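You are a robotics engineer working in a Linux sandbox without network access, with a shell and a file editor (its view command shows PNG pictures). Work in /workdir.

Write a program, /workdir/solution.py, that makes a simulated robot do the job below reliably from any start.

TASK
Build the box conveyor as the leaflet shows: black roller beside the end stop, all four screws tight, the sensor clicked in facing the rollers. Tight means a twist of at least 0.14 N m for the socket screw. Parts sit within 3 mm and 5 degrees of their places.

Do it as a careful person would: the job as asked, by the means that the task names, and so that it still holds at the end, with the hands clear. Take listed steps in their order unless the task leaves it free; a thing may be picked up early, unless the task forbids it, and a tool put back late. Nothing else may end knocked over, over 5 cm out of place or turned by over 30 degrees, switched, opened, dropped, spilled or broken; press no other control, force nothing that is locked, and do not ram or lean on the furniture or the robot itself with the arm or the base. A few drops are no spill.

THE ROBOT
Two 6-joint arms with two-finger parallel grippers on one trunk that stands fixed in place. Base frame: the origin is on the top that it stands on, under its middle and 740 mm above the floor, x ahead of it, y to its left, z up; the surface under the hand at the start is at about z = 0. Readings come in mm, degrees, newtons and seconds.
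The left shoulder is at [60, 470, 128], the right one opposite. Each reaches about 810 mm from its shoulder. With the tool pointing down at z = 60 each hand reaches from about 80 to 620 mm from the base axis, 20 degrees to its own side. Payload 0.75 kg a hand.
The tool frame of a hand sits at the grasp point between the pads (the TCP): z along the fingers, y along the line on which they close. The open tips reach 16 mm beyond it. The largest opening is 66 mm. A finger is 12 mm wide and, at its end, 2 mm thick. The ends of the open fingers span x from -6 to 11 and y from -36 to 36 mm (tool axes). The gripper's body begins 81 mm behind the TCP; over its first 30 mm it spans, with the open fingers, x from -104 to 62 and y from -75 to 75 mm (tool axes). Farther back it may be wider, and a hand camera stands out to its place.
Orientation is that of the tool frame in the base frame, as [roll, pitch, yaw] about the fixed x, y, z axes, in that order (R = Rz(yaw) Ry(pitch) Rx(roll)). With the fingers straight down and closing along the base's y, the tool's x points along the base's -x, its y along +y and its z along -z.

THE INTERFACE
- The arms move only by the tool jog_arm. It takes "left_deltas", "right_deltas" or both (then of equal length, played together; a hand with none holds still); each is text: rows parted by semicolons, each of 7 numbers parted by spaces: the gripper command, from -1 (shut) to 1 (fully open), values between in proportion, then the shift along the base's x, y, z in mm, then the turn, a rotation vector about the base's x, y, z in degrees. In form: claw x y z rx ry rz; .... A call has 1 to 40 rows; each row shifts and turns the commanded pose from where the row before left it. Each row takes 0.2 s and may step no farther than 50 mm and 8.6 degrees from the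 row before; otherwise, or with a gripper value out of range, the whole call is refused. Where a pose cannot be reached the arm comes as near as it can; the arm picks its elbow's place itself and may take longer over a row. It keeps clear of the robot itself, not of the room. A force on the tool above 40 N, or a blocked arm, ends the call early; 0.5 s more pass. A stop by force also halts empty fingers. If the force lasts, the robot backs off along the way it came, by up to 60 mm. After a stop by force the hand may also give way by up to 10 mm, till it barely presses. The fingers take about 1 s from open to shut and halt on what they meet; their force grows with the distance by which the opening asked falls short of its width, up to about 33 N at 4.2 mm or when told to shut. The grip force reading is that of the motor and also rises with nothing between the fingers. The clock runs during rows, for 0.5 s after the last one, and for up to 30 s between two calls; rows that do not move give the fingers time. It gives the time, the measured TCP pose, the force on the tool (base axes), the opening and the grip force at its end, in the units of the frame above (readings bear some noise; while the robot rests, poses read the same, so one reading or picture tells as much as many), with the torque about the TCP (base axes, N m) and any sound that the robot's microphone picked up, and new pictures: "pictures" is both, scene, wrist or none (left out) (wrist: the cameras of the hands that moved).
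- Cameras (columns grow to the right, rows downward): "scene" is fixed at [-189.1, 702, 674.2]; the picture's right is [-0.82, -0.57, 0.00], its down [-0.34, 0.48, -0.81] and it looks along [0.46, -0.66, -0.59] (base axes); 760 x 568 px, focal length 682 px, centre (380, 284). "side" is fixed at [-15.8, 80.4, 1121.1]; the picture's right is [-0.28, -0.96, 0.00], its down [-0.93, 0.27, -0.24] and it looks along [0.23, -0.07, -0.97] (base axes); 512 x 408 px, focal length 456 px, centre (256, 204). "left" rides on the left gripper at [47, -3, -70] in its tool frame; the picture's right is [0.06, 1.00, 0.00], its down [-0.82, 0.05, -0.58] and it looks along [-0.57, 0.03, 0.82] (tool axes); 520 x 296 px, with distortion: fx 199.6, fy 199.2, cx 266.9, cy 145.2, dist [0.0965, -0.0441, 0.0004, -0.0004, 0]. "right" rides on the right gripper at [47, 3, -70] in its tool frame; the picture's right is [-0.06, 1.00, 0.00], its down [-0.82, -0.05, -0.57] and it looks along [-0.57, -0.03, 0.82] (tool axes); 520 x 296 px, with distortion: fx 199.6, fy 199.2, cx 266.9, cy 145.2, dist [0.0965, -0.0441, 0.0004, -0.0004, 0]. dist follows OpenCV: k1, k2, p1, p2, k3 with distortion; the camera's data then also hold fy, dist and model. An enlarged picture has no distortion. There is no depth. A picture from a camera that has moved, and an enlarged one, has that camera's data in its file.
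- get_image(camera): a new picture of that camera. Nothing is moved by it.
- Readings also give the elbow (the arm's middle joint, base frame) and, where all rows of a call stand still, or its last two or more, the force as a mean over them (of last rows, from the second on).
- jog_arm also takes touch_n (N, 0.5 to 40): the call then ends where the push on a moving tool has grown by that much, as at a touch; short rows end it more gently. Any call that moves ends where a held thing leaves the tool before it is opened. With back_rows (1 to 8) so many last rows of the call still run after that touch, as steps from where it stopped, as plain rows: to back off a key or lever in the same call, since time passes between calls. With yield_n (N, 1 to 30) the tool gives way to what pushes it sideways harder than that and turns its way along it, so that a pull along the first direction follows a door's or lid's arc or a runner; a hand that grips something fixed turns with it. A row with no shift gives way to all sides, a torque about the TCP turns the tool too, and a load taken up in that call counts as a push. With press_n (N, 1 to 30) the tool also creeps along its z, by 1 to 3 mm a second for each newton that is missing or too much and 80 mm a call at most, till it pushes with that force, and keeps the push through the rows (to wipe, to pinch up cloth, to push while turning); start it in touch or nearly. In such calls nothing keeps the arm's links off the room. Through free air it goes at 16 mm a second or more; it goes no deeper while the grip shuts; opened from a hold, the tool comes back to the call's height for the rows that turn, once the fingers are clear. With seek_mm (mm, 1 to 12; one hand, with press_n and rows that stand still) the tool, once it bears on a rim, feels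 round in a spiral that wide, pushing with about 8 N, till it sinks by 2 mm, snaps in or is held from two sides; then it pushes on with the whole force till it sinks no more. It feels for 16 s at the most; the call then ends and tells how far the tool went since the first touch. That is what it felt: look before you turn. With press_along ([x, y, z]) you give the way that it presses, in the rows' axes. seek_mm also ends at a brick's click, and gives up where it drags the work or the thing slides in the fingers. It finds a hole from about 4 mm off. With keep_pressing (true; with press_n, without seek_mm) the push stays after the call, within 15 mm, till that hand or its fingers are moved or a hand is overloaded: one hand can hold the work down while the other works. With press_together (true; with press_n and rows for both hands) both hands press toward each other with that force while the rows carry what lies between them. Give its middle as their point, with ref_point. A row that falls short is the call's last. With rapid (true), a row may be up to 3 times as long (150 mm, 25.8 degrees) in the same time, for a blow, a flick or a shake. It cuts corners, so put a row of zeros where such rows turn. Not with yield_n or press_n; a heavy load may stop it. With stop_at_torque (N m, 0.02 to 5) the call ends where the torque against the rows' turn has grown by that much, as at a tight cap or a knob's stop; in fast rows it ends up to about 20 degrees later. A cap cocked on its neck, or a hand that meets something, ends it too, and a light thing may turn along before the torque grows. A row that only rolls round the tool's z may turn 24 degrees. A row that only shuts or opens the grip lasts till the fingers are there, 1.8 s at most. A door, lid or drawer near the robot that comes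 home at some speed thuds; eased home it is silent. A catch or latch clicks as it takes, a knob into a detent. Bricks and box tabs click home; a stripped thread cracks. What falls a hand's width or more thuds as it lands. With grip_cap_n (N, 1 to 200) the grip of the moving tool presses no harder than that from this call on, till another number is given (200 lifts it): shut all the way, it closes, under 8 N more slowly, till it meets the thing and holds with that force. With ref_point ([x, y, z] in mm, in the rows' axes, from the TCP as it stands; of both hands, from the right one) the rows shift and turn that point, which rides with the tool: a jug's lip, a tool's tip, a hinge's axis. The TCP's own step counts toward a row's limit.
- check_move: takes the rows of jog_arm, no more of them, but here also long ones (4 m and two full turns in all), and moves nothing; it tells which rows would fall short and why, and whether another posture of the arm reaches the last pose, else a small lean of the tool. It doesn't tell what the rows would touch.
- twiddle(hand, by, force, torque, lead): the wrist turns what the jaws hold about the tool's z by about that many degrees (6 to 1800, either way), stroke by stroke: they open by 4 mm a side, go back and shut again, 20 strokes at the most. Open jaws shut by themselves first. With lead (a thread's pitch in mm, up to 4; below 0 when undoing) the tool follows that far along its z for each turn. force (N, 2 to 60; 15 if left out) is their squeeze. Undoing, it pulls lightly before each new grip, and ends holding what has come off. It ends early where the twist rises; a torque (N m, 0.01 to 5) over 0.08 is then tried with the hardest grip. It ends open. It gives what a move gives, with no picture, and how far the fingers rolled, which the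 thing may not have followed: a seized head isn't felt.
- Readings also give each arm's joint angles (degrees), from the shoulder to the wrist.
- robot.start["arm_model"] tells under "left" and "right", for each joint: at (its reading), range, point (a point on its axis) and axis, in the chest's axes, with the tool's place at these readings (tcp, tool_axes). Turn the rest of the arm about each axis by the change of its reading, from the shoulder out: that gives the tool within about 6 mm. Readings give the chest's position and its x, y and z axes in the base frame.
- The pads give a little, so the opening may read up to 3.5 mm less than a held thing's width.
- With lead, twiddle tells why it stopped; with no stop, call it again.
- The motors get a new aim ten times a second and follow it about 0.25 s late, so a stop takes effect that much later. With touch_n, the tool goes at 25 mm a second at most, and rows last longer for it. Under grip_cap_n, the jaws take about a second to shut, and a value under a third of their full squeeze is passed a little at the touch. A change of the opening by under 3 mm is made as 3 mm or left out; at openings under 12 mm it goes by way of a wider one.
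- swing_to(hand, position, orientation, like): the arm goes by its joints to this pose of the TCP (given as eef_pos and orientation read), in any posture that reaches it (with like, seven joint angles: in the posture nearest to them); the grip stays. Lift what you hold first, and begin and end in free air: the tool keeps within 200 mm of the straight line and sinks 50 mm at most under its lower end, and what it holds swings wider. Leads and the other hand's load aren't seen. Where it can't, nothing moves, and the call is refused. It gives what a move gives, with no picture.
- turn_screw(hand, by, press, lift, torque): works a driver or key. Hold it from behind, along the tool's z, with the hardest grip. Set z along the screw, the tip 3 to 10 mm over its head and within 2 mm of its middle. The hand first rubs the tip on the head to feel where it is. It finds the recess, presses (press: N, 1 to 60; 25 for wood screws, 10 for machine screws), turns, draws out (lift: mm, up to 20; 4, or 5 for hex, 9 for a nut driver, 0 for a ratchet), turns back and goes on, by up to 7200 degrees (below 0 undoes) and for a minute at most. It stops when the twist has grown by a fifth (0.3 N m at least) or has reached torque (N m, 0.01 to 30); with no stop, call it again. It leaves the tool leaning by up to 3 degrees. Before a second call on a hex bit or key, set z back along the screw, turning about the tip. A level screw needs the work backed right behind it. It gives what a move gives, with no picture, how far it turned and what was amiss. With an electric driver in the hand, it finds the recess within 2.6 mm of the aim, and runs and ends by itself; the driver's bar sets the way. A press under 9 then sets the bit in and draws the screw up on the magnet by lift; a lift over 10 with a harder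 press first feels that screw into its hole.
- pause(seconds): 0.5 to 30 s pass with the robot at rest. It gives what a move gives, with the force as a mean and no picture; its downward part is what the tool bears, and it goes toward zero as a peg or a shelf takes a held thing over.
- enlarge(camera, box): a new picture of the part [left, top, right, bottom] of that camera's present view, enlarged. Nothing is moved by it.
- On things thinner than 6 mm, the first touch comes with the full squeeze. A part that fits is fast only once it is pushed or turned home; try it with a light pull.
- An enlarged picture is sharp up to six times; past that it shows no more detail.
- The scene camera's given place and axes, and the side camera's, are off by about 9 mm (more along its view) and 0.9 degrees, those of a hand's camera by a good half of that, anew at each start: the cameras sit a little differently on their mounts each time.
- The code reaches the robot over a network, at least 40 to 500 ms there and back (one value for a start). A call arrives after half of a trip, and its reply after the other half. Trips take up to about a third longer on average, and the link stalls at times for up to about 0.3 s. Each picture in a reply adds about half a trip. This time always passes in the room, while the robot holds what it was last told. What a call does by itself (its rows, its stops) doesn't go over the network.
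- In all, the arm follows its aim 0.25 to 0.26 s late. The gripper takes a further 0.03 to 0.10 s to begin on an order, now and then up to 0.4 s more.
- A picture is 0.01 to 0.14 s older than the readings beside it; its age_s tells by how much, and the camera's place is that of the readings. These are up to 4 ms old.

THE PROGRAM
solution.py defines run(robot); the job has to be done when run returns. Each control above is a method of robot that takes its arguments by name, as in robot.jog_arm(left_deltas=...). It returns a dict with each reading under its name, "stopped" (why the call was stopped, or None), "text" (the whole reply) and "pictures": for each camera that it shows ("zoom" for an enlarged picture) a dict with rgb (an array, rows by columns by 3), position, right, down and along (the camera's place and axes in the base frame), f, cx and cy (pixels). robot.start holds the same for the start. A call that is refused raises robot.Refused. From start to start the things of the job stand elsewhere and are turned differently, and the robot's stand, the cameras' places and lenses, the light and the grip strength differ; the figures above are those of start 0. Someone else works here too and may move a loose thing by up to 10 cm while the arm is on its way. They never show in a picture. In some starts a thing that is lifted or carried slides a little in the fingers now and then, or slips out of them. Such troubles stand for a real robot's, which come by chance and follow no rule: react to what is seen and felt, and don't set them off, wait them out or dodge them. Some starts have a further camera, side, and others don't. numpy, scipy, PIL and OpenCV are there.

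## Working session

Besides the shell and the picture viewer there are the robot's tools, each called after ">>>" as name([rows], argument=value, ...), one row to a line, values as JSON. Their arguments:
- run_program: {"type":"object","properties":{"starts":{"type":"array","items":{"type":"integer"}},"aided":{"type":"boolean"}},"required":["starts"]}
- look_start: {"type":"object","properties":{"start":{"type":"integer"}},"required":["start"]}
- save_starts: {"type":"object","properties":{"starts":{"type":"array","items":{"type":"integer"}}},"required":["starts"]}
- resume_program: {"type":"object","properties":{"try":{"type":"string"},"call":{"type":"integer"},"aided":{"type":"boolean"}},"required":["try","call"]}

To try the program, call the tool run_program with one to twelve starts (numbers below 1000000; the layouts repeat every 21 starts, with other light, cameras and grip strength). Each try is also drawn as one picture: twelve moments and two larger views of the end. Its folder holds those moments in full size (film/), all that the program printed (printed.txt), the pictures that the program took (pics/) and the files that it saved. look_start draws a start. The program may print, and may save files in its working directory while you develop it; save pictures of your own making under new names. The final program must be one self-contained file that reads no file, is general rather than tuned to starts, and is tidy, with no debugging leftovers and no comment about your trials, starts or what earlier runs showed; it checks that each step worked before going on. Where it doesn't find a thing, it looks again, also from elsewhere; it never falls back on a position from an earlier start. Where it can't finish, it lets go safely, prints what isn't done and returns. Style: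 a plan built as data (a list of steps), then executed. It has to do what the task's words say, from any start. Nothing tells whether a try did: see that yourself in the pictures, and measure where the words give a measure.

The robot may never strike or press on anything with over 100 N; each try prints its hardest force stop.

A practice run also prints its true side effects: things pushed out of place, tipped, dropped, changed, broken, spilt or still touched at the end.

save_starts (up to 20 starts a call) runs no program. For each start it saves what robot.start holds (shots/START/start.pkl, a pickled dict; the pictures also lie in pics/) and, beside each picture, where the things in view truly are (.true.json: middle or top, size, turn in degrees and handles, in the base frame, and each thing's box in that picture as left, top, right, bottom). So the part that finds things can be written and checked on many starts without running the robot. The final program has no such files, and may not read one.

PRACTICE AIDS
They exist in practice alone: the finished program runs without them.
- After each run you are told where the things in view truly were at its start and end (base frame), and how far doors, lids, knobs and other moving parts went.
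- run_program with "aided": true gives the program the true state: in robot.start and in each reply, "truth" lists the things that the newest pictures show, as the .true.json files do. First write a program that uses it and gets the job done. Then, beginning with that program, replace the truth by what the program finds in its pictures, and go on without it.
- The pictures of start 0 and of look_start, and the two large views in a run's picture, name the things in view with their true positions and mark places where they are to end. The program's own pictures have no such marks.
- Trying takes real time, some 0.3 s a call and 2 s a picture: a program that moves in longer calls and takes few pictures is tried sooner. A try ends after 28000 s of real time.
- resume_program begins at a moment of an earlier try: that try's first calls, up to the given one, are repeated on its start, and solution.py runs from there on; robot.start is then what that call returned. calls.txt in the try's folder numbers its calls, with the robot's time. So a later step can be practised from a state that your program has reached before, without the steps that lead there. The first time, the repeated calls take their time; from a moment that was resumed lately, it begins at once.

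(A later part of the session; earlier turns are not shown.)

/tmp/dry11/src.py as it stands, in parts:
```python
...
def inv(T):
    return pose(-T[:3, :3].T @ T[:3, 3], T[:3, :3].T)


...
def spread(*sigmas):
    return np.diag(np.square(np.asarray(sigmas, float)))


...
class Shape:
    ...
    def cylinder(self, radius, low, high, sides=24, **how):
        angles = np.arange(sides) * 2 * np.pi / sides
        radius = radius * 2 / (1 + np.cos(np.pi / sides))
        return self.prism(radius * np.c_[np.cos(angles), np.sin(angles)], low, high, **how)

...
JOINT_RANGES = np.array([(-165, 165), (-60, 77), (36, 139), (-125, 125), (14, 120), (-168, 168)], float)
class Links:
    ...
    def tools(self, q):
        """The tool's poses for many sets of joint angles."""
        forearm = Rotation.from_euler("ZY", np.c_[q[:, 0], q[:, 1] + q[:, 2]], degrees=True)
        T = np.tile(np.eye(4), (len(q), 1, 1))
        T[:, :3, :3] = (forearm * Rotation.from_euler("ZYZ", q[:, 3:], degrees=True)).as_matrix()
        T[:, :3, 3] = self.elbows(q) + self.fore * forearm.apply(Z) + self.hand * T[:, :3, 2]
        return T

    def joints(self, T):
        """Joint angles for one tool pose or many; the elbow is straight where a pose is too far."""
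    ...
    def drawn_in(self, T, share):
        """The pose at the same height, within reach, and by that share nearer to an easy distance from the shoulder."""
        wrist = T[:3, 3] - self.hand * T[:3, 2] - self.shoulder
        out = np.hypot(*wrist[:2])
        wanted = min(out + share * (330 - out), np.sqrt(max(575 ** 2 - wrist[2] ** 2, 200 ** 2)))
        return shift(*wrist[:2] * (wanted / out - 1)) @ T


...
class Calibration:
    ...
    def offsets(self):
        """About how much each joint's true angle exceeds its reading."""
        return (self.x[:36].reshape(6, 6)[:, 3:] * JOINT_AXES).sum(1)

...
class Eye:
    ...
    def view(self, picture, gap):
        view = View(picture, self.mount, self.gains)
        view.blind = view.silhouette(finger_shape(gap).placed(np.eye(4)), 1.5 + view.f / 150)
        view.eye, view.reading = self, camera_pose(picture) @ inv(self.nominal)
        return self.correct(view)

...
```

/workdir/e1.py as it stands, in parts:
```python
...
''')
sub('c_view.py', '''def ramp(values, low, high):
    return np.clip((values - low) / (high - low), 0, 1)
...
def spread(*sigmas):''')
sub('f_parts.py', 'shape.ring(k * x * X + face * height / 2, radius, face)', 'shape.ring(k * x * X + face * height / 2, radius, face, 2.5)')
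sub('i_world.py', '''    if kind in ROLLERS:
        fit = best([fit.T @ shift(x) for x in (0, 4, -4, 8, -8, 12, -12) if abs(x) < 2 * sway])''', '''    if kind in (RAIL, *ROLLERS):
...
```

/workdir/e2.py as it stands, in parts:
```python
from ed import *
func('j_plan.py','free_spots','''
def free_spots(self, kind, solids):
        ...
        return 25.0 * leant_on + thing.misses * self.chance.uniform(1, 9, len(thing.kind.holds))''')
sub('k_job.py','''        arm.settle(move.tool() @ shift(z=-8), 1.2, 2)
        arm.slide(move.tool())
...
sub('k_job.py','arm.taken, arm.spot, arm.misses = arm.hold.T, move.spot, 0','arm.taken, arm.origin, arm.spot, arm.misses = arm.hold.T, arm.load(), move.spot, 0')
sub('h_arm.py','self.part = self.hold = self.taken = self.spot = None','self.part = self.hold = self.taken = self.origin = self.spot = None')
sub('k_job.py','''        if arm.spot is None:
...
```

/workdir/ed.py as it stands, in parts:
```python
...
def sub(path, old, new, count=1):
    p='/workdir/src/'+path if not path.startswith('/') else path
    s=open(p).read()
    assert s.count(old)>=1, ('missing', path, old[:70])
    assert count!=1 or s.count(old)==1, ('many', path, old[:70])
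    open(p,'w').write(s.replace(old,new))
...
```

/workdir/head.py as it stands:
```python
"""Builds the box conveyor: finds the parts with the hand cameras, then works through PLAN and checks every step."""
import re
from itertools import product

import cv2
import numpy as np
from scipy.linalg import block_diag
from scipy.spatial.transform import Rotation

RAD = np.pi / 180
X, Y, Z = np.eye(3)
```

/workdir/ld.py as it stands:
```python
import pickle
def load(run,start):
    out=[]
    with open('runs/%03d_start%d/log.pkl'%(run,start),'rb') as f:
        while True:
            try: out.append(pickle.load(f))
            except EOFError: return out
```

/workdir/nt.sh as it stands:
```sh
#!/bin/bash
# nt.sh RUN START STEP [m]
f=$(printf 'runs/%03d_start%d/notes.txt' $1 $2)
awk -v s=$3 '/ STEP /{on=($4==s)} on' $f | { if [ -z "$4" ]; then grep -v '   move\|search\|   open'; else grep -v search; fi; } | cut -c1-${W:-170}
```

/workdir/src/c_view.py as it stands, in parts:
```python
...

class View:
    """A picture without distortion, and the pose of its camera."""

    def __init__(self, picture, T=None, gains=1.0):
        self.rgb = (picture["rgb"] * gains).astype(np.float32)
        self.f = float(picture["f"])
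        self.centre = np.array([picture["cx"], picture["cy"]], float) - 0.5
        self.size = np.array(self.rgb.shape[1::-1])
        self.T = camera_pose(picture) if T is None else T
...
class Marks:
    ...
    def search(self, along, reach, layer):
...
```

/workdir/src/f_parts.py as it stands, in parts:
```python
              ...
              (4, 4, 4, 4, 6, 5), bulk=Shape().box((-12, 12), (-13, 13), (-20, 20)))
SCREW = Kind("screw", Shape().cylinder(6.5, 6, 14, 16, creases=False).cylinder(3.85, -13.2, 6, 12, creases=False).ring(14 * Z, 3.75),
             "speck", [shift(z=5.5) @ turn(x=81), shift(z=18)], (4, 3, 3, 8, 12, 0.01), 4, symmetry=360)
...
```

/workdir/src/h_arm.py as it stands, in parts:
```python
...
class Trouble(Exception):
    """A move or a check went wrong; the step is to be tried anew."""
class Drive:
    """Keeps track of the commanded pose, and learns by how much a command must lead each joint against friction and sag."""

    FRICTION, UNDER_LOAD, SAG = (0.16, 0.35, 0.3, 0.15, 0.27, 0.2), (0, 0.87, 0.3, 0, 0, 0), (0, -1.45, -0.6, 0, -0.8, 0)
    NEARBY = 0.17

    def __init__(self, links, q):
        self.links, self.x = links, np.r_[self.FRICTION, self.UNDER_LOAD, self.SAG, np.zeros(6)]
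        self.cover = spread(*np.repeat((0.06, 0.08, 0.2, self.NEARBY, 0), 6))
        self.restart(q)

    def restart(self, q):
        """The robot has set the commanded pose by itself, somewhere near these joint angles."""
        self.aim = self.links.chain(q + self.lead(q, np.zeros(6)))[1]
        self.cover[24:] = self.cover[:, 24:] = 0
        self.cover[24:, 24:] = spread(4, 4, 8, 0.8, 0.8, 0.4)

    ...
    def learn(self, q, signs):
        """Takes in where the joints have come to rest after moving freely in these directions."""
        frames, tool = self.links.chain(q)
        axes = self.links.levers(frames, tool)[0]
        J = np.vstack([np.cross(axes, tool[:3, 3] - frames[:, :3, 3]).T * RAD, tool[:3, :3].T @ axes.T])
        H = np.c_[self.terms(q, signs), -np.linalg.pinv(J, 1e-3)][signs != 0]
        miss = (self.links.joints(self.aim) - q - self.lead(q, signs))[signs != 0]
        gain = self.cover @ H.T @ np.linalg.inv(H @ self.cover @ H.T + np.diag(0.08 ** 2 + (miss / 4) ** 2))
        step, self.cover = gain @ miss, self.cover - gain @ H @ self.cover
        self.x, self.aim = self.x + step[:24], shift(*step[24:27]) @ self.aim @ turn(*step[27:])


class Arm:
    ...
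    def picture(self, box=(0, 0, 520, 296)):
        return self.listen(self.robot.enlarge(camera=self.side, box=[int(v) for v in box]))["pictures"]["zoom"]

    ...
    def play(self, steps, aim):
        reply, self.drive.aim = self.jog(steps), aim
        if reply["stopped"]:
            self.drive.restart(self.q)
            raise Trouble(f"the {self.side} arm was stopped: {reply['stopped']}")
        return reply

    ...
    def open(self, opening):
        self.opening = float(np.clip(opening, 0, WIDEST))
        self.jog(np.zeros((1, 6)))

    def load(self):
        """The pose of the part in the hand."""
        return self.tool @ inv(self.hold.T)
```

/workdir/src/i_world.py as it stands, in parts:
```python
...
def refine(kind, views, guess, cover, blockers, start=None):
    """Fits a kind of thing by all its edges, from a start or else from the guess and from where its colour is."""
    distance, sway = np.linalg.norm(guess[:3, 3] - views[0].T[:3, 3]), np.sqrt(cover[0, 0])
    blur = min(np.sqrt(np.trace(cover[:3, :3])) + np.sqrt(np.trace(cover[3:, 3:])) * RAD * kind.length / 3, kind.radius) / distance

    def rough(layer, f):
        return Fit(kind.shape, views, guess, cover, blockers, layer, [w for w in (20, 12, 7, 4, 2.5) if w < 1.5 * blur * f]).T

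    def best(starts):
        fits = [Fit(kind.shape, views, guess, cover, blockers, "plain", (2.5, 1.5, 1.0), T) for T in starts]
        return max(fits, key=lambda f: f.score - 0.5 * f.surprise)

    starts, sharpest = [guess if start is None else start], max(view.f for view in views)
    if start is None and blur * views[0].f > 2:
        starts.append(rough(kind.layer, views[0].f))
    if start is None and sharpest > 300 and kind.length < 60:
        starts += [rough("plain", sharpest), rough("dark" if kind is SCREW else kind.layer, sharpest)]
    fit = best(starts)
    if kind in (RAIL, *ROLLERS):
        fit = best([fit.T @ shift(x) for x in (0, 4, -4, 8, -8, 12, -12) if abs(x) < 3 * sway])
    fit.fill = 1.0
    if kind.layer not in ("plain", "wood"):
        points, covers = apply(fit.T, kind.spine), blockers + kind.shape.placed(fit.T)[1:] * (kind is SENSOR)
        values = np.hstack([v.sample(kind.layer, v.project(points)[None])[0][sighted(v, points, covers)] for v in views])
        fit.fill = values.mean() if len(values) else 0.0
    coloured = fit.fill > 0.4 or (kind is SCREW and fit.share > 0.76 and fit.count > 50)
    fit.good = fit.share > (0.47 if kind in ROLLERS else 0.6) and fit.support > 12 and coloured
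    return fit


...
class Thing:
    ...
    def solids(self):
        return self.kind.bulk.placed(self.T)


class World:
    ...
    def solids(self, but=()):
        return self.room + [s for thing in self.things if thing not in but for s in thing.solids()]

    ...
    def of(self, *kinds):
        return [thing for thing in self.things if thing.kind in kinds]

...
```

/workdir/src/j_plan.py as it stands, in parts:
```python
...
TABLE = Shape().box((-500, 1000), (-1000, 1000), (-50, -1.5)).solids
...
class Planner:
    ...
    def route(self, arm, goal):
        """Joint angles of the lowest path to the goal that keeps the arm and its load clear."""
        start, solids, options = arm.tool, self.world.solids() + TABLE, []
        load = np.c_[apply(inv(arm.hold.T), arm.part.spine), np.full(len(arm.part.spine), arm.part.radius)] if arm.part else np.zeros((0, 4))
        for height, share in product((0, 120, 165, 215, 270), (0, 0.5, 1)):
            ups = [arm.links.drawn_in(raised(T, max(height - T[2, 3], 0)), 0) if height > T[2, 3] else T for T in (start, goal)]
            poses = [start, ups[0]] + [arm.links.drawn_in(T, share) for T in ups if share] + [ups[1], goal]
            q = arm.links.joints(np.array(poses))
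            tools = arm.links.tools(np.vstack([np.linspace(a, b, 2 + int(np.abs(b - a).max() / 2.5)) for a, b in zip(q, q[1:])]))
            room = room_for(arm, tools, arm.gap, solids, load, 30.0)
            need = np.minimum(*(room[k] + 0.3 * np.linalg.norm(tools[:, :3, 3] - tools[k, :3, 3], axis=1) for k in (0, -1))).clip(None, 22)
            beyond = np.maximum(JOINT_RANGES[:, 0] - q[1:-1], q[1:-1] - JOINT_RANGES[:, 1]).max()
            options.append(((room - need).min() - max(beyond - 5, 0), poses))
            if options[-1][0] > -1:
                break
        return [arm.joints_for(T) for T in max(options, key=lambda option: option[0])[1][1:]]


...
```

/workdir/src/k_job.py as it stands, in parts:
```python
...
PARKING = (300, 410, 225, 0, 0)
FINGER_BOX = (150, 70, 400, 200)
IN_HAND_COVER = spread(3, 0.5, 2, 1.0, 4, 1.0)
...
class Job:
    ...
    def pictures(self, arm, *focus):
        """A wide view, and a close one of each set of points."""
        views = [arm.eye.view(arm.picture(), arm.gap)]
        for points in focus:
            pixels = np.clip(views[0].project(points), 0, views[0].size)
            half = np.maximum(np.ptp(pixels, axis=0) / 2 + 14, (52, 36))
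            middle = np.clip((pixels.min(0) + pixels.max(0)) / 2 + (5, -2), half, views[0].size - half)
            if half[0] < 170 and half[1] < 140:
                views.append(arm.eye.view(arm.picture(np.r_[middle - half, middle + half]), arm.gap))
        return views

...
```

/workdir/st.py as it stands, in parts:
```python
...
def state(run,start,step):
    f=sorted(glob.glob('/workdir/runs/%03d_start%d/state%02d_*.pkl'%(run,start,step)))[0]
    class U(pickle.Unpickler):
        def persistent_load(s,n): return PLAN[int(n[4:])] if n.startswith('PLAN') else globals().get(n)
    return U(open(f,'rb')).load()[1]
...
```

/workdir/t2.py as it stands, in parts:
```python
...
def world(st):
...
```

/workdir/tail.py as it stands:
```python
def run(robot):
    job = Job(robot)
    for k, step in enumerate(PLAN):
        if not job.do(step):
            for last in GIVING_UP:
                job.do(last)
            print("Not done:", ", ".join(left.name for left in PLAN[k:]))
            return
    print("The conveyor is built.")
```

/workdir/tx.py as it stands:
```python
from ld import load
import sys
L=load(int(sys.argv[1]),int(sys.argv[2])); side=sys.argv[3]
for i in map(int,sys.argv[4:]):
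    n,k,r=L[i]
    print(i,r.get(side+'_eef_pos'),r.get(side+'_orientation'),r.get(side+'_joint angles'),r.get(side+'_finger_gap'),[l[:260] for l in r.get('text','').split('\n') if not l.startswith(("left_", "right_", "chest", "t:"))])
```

```bash
cd /workdir; W=170 ./nt.sh 27 3 10 | cut -c1-170 | head -30; grep search runs/027_start3/notes.txt | awk '$1>340 && $1<560' | cut -c1-100 | awk 'NR%8==0' | head; python3 tx.py 27 3 left 345 346 347 | cut -c1-200;  W=170 ./nt.sh 27 4 9 m | head -24
```

```text
326 547s STEP 10 seat rail 2
326 547s  plan left rail 427.3 -18.1 16.6 cost 15 tilt 28 hold -4 0 21 -0 -156 -0 open 41 spot False
330 559s   confirm True rail 428.1 -17.7 11.2 err -3.9 -2.7 -3.8 fits rai:0.88/104/1.0
332 561s   confirm True rail 428.0 -16.4 12.3 err -4.0 -1.4 -2.7 fits rai:0.87/121/1.0
332 561s  plan left rail 428.0 -16.4 12.3 cost 12 tilt 14 hold 9 0 21 0 168 0 open 41 spot False
336 573s   confirm True rail 427.8 -18.0 11.9 err -4.2 -3.0 -3.1 fits rai:0.88/316/1.0
338 576s   confirm True rail 428.2 -18.2 12.0 err -3.8 -3.2 -3.0 fits rai:0.88/164/1.0
347 592s !! seat rail 2: the left arm was stopped: stopped in row 16 (left hand): the held thing left the tool; the commanded pose is now the measured one
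392 715s !! seat rail 2: no rail is in sight
436 842s !! seat rail 2: no rail is in sight
479 958s !! seat rail 2: no rail is in sight
511 1052s    home 0.45 174 1.0 -0.6 3.6 -0.4 -0.3 0.7 -0.2 score -17 -19 -17 -16
514 1056s    home 0.21 294 0.7 -0.3 2.1 -0.8 0.2 -0.5 -2.5 score -101 -90 -90 -87
515 1056s   confirm True rail 243.4 -23.3 63.7 err -5.6 -3.3 0.7 fits rai:0.88/218/1.0
515 1056s  plan right rail 243.4 -23.3 63.7 cost 5 tilt 16 hold 2 0 17 -0 -168 -0 open 41 spot False
518 1064s   confirm True rail 243.7 -23.1 63.5 err -5.3 -3.1 0.5 fits rai:0.88/122/1.0
520 1066s   confirm True rail 243.5 -22.7 63.4 err -5.5 -2.7 0.4 fits rai:0.88/133/1.0
530 1078s   measure True seat -0.8 0.9 28.1 ends -0.0 -0.8 1.0 hold 0.9 -0.1 16.8 0.3 -168.0 0.7 err -5.3 -0.9 -0.5 S 228.8 -17.7 q 30 78 13 59 -26 0.86/275 fra:0.82/101/
533 1080s   measure True seat 1.6 0.9 10.6 ends -0.0 -0.4 1.0 hold 1.4 -0.2 17.2 0.3 -168.1 0.7 err -5.3 -1.3 -0.0 S 228.8 -17.7 q 31 80 12 56 -26 0.85/338 fra:0.84/68/1.
540 1087s   measure True seat -1.1 -0.0 -0.7 ends -0.0 0.2 -0.5 hold 1.9 -0.3 17.0 -0.0 -168.2 0.4 err -5.2 -1.7 -0.3 S 228.8 -17.7 q 32 81 13 54 -26 0.84/350 fra:0.84/43
544 1092s    home 0.88 121 1.0 -0.2 0.2 0.4 -0.0 -0.1 0.0 score 40 39 40 40
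369 654s   search rail 9 []
386 699s   search rail 17 []
404 746s   search rail 5 []
422 800s   search rail 13 []
436 842s   search rail 20 []
456 894s   search rail 9 []
473 942s   search rail 17 []
491 992s   search rail 5 []
345 [428.5, -1.6, 36.9] [176.6, -16.2, -77.9] [48.4, 47.3, 0.0, 54.2, 11.9, 66.5, 146.3] 25.6 ["left joints allow a turn about the tool's z of: [320.0, -20.0]"]
346 [426.7, 1.1, 71.2] [176.2, -14.8, -77.9] [48.5, 46.2, 0.0, 49.4, 11.0, 73.6, 147.9] 25.6 ["left joints allow a turn about the tool's z of: [320.0, -20.0]"]
347 [231.3, -3.6, 213.5] [177.2, -13.4, -88.2] [67.2, 21.2, 0.0, 64.7, 7.4, 82.6, 158.4] 0.0 ["left joints allow a turn about the tool's z of: [330.0, -10.0]", 'stopped in row 16 (left hand): the held
319 491s STEP 9 seat rail 1
319 491s  plan left rail 454.7 -5.1 17.7 cost 6 tilt 25 hold 9 0 19 0 156 0 open 41 spot False
320 494s    open l 41 gap 39.8
321 501s    move r tool 299.5 -409.6 225.4 miss -0.5 0.4 0.4 F 12 5 5 
322 505s    move l tool 457.0 32.1 73.0 miss 3.4 1.7 0.7 F -15 15 -0 
323 505s   confirm True rail 454.2 -5.2 20.1 err 3.2 0.8 1.1 fits rai:0.87/173/1.0
324 507s    move l tool 457.6 22.3 54.6 miss 0.4 1.6 0.3 F -19 16 -1 
325 507s   confirm True rail 453.8 -4.9 19.5 err 2.8 1.1 0.5 fits rai:0.88/181/1.0
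326 509s    move l tool 457.9 14.0 40.2 miss 1.3 -0.7 -0.4 F -18 17 -0 
327 510s    move l tool 455.8 15.0 41.8 miss -0.8 0.3 1.2 F 22 -19 -3 
328 511s    move l tool 457.3 13.4 40.5 miss 0.7 -1.3 -0.1 F -17 15 1 
329 512s    move l tool 457.5 13.8 44.5 miss 0.9 -0.9 3.9 F 3 -2 -6 
330 513s    open l 41 gap 39.8
331 514s    move l tool 457.5 33.4 86.7 miss -1.3 0.8 1.0 F 20 -18 -1 
331 514s !! seat rail 1: the fingers missed the rail
332 516s    move l tool 459.6 34.0 133.7 miss 2.1 0.6 1.9 F -2 1 -8 
332 516s  plan left rail 453.8 -4.9 19.5 cost 8 tilt 37 hold 8 0 22 0 144 0 open 41 spot False
333 517s    open l 41 gap 39.8
334 519s    move l tool 459.9 40.7 69.2 miss -0.2 0.0 0.8 F 18 -14 -2 
335 519s   confirm True rail 454.0 -4.6 19.3 err 3.0 1.4 0.3 fits rai:0.88/190/0.9
336 520s    move l tool 458.0 28.4 47.5 miss -0.6 0.8 -2.7 F -17 14 2 
337 520s   confirm True rail 453.8 -4.8 19.1 err 2.8 1.2 0.1 fits rai:0.88/166/1.0
338 522s    move l tool 458.9 20.1 37.2 miss 1.5 1.2 -1.2 F -17 15 0 
339 523s    move l tool 458.7 18.1 40.5 miss 1.3 -0.7 2.1 F 1 0 -8 
```

View /workdir/runs/027_start3/film.png

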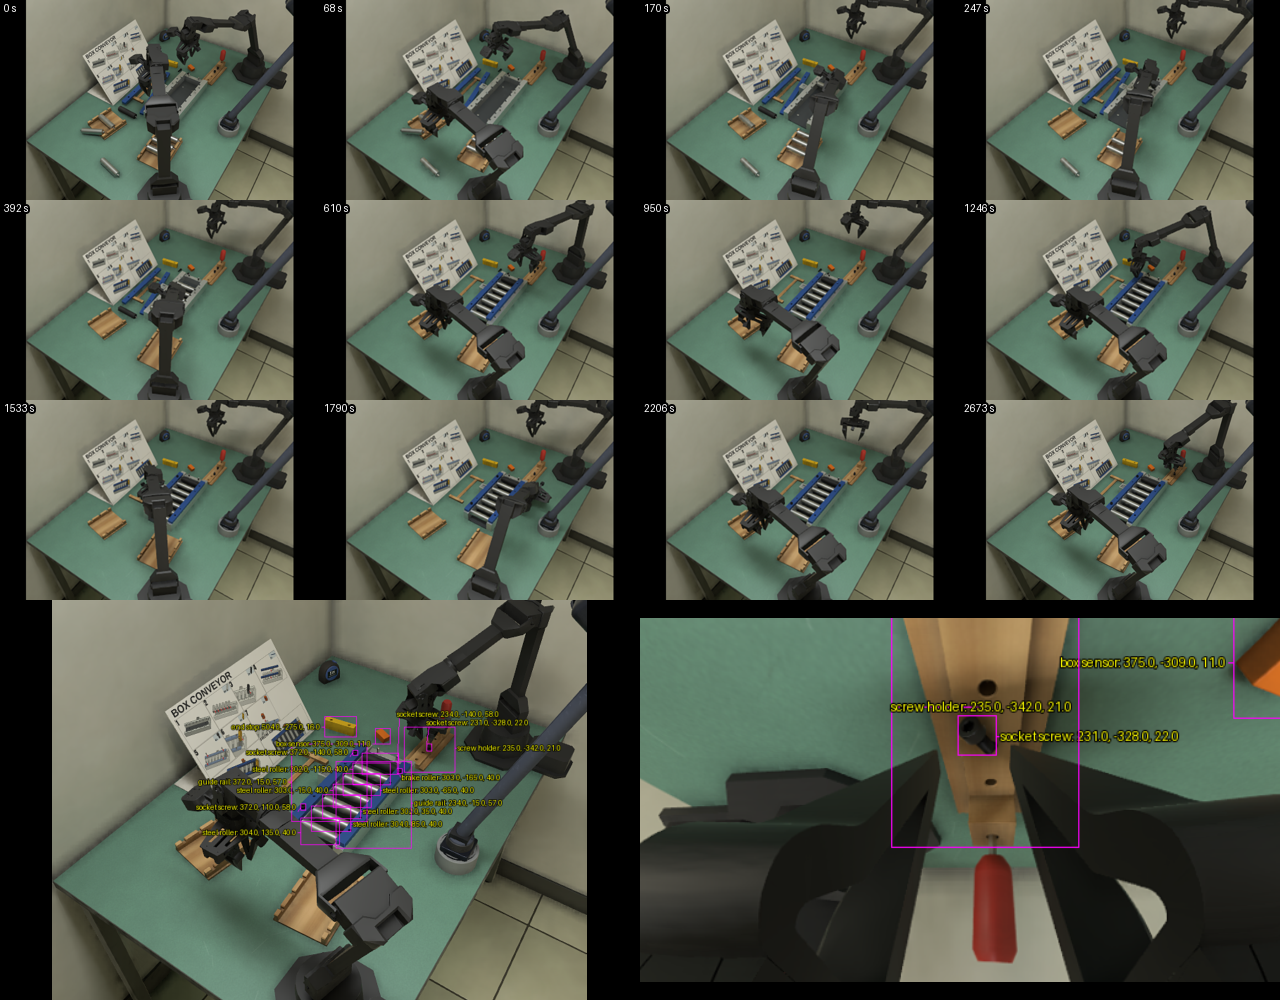

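```bash
cd /workdir; cat > e3.py <<'E'
from ed import *
sub('f_parts.py','.cylinder(3.85, -13.2, 6, 12, creases=False)','.cylinder(3.6, -13.2, 6, 12, creases=False)')
sub('c_view.py','''class View:''','''def shrunk(picture, f):
    """The picture with a focal length of at most f pixels."""
    k = min(f / picture["f"], 1.0)
    rgb = cv2.resize(picture["rgb"], None, fx=k, fy=k, interpolation=cv2.INTER_AREA)
    return dict(picture, rgb=rgb, **{name: k * picture[name] for name in ("f", "cx", "cy")})


class View:''')
sub('k_job.py','''                views.append(arm.eye.view(arm.picture(np.r_[middle - half, middle + half]), arm.gap))''',
'''                f = PIXELS_PER_MM * np.linalg.norm(np.mean(points, 0) - views[0].T[:3, 3])
                views.append(arm.eye.view(shrunk(arm.picture(np.r_[middle - half, middle + half]), f), arm.gap))''')
sub('k_job.py','FINGER_BOX = (150, 70, 400, 200)','FINGER_BOX, PIXELS_PER_MM = (150, 70, 400, 200), 3.5')
sub('i_world.py','sharpest > 300 and','sharpest > 1.2 * views[0].f and')
sub('h_arm.py','''        if reply["stopped"]:
            self.drive.restart(self.q)
            raise Trouble(f"the {self.side} arm was stopped: {reply['stopped']}")''','''        if reply["stopped"] or "out of reach" in reply["text"]:
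            self.drive.restart(self.q)
            raise Trouble(f"the {self.side} arm was stopped: {reply['stopped'] or 'out of reach'}")''')
sub('h_arm.py','''        gain = self.cover @ H.T @ np.linalg.inv(H @ self.cover''','''        self.cover[24:, 24:] += self.LOST * (np.abs(miss[:3]).max() > 1.0)
        gain = self.cover @ H.T @ np.linalg.inv(H @ self.cover''')
sub('h_arm.py','self.cover[24:, 24:] = spread(4, 4, 8, 0.8, 0.8, 0.4)','self.cover[24:, 24:] = self.LOST')
sub('h_arm.py','    NEARBY = 0.17','    NEARBY, LOST = 0.17, spread(5, 5, 8, 1.0, 1.0, 0.6)')
sub('j_plan.py','''            poses = [start, ups[0]] + [arm.links.drawn_in(T, share) for T in ups if share] + [ups[1], goal]
            q = arm.links.joints(np.array(poses))
''','''            q = arm.links.joints(np.array([start, ups[0]] + [arm.links.drawn_in(T, share) for T in ups if share] + [ups[1], goal]))
            q[1:-1] = np.clip(q[1:-1], np.minimum(limits[0], q[[0, -1]].min(0)), limits[1])
''')
sub('j_plan.py','''            beyond = np.maximum(JOINT_RANGES[:, 0] - q[1:-1], q[1:-1] - JOINT_RANGES[:, 1]).max()
            options.append(((room - need).min() - max(beyond - 5, 0), poses))''','''            options.append(((room - need).min(), arm.links.tools(q)))''')
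sub('j_plan.py','''        start, solids, options = arm.tool, self.world.solids() + TABLE, []
''','''        start, solids, options = arm.tool, self.world.solids() + TABLE, []
        limits = JOINT_RANGES.T + arm.calibration.offsets()
''')
E
python3 e3.py; ./mk.sh; cat > q13.py <<'E'
import re,sys,glob,numpy as np
for f in sorted(glob.glob('runs/027_start*/notes.txt')):
    M={'l':[],'r':[]}
    for line in open(f):
        m=re.search(r'move (\w) tool [-\d.]+ [-\d.]+ ([-\d.]+) miss (\S+) (\S+) (\S+)',line)
        if m and float(m[2])>40: M[m[1]].append(np.linalg.norm([float(m[i]) for i in (3,4,5)]))
    print(f,{k:np.percentile(v,[50,90,99]).round(1).tolist() for k,v in M.items()})
E
python3 q13.py; cat > t8.py <<'E'
from st import *
job=state(27,11,17); w=job.world; s=w.of(SCREW)[0]; arm=job.arms[1]
print(s.T, [c.max(0) for _,c in w.room[-2:]], arm.links.upper, arm.links.fore, arm.links.hand, arm.links.shoulder, arm.calibration.offsets())
print(job.robot)
E
python3 t8.py; python3 - <<'E'
from ld import load
print(load(27,11)[0][2]['arm_model']['right']['range'],load(27,11)[0][2]['arm_model']['right']['at'])
E
```

```text
runs/027_start0/notes.txt {'l': [1.2, 3.1, 4.0], 'r': [1.5, 271.8, 410.2]}
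runs/027_start11/notes.txt {'l': [1.6, 3.4, 5.3], 'r': [1.7, 3.6, 5.9]}
runs/027_start13/notes.txt {'l': [2.1, 3.2, 3.2], 'r': [2.2, 3.6, 6.0]}
runs/027_start14/notes.txt {'l': [1.3, 3.1, 4.4], 'r': [1.7, 3.5, 5.0]}
runs/027_start16/notes.txt {'l': [2.1, 7.3, 8.7], 'r': [2.0, 3.8, 6.0]}
runs/027_start3/notes.txt {'l': [1.9, 5.9, 8.2], 'r': [2.3, 4.6, 6.1]}
runs/027_start4/notes.txt {'l': [1.6, 2.9, 6.0], 'r': [1.6, 3.3, 5.4]}
runs/027_start9/notes.txt {'l': [13.8, 19.6, 187.1], 'r': [1.8, 3.9, 7.3]}
[[  -0.44    0.14   -0.89  187.19]
 [  -0.9    -0.07    0.43 -560.6 ]
 [  -0.      0.99    0.16    5.93]
 [   0.      0.      0.      1.  ]] [array([ 900., -680., 1000.]), array([682.16, 125.38, 277.68])] 305.91773403972513 299.93355930939106 199.71492182608694 [  60.  -469.8  127.8] [-1.19 -0.52  0.32  1.89  2.36 -2.7 ]
None
[[-175.0, 175.0], [-104.0, 70.0], [0.0, 0.0], [2.0, 178.0], [-175.0, 175.0], [-105.0, 126.0], [-175.0, 175.0]] [51.4, 16.25, 0.0, 59.98, -0.02, 104.5, 51.4]
```

```bash
cd /workdir && ls && wc -l src/*.py head.py tail.py body.py && cat mk.sh
```

```text
__pycache__
body.py
bund.pkl
bund.py
cal2.pkl
cal23.pkl
cal44.pkl
cal8.pkl
ch.py
ch2.py
cq.py
dev.py
dry.py
e1.py
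e2.py
e3.py
ed.py
exp1.py
exp2.py
exp3.py
f11.pkl
f14.pkl
fing.py
fits.pkl
follow.pkl
fp.pkl
fr1.py
fv.py
head.py
kk.py
ld.py
lg.py
lg2.py
lm.py
mk.sh
mon.sh
mont.py
nt.sh
o.png
o1.txt
o2.txt
off.py
old
pics
plot.py
pv.py
q10.py
q11.py
q12.py
q13.py
q6.py
q7.py
q8.py
q9.py
rec.py
rp.py
rq.py
runs
shots
solution.py
src
src_bak_0025
src_bak_026
st.py
start0
su.py
sv.py
sy.py
t.py
t2.py
t3.py
t4.py
t5.py
t6.py
t7.py
t8.py
tail.py
tp.py
tq.py
tr.py
tx.py
v
w0.pkl
w10.pkl
w12.pkl
w13.pkl
w3.pkl
w4.pkl
w5.pkl
w9.pkl
x19.py
x20.py
x21.py
xlib.py
    84 src/a_geom.py
   122 src/b_shape.py
   214 src/c_view.py
    72 src/d_links.py
    89 src/e_belief.py
   175 src/f_parts.py
    98 src/g_eye.py
   171 src/h_arm.py
   267 src/i_world.py
   186 src/j_plan.py
   464 src/k_job.py
    13 head.py
     9 tail.py
    76 body.py
  2040 total
#!/bin/bash
# mk.sh [RUN START STEP [STOP [extra.py]]] : resume from the saved state before STEP;  mk.sh - - - STOP
cd /workdir
R=""; if [ -n "$1" ] && [ "$1" != "-" ]; then R=$(ls /workdir/runs/$(printf '%03d' $1)_start$2/state$(printf '%02d' $3)_*.pkl | head -1); echo $R; fi
(cat head.py; for f in src/*.py; do cat $f; echo; echo; done; cat rec.py; sed "s#RESUMEPATH#$R#; s#STOPAT#${4:-99}#" body.py; [ -n "$5" ] && cat $5) > solution.py; python3 -m py_compile solution.py
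```

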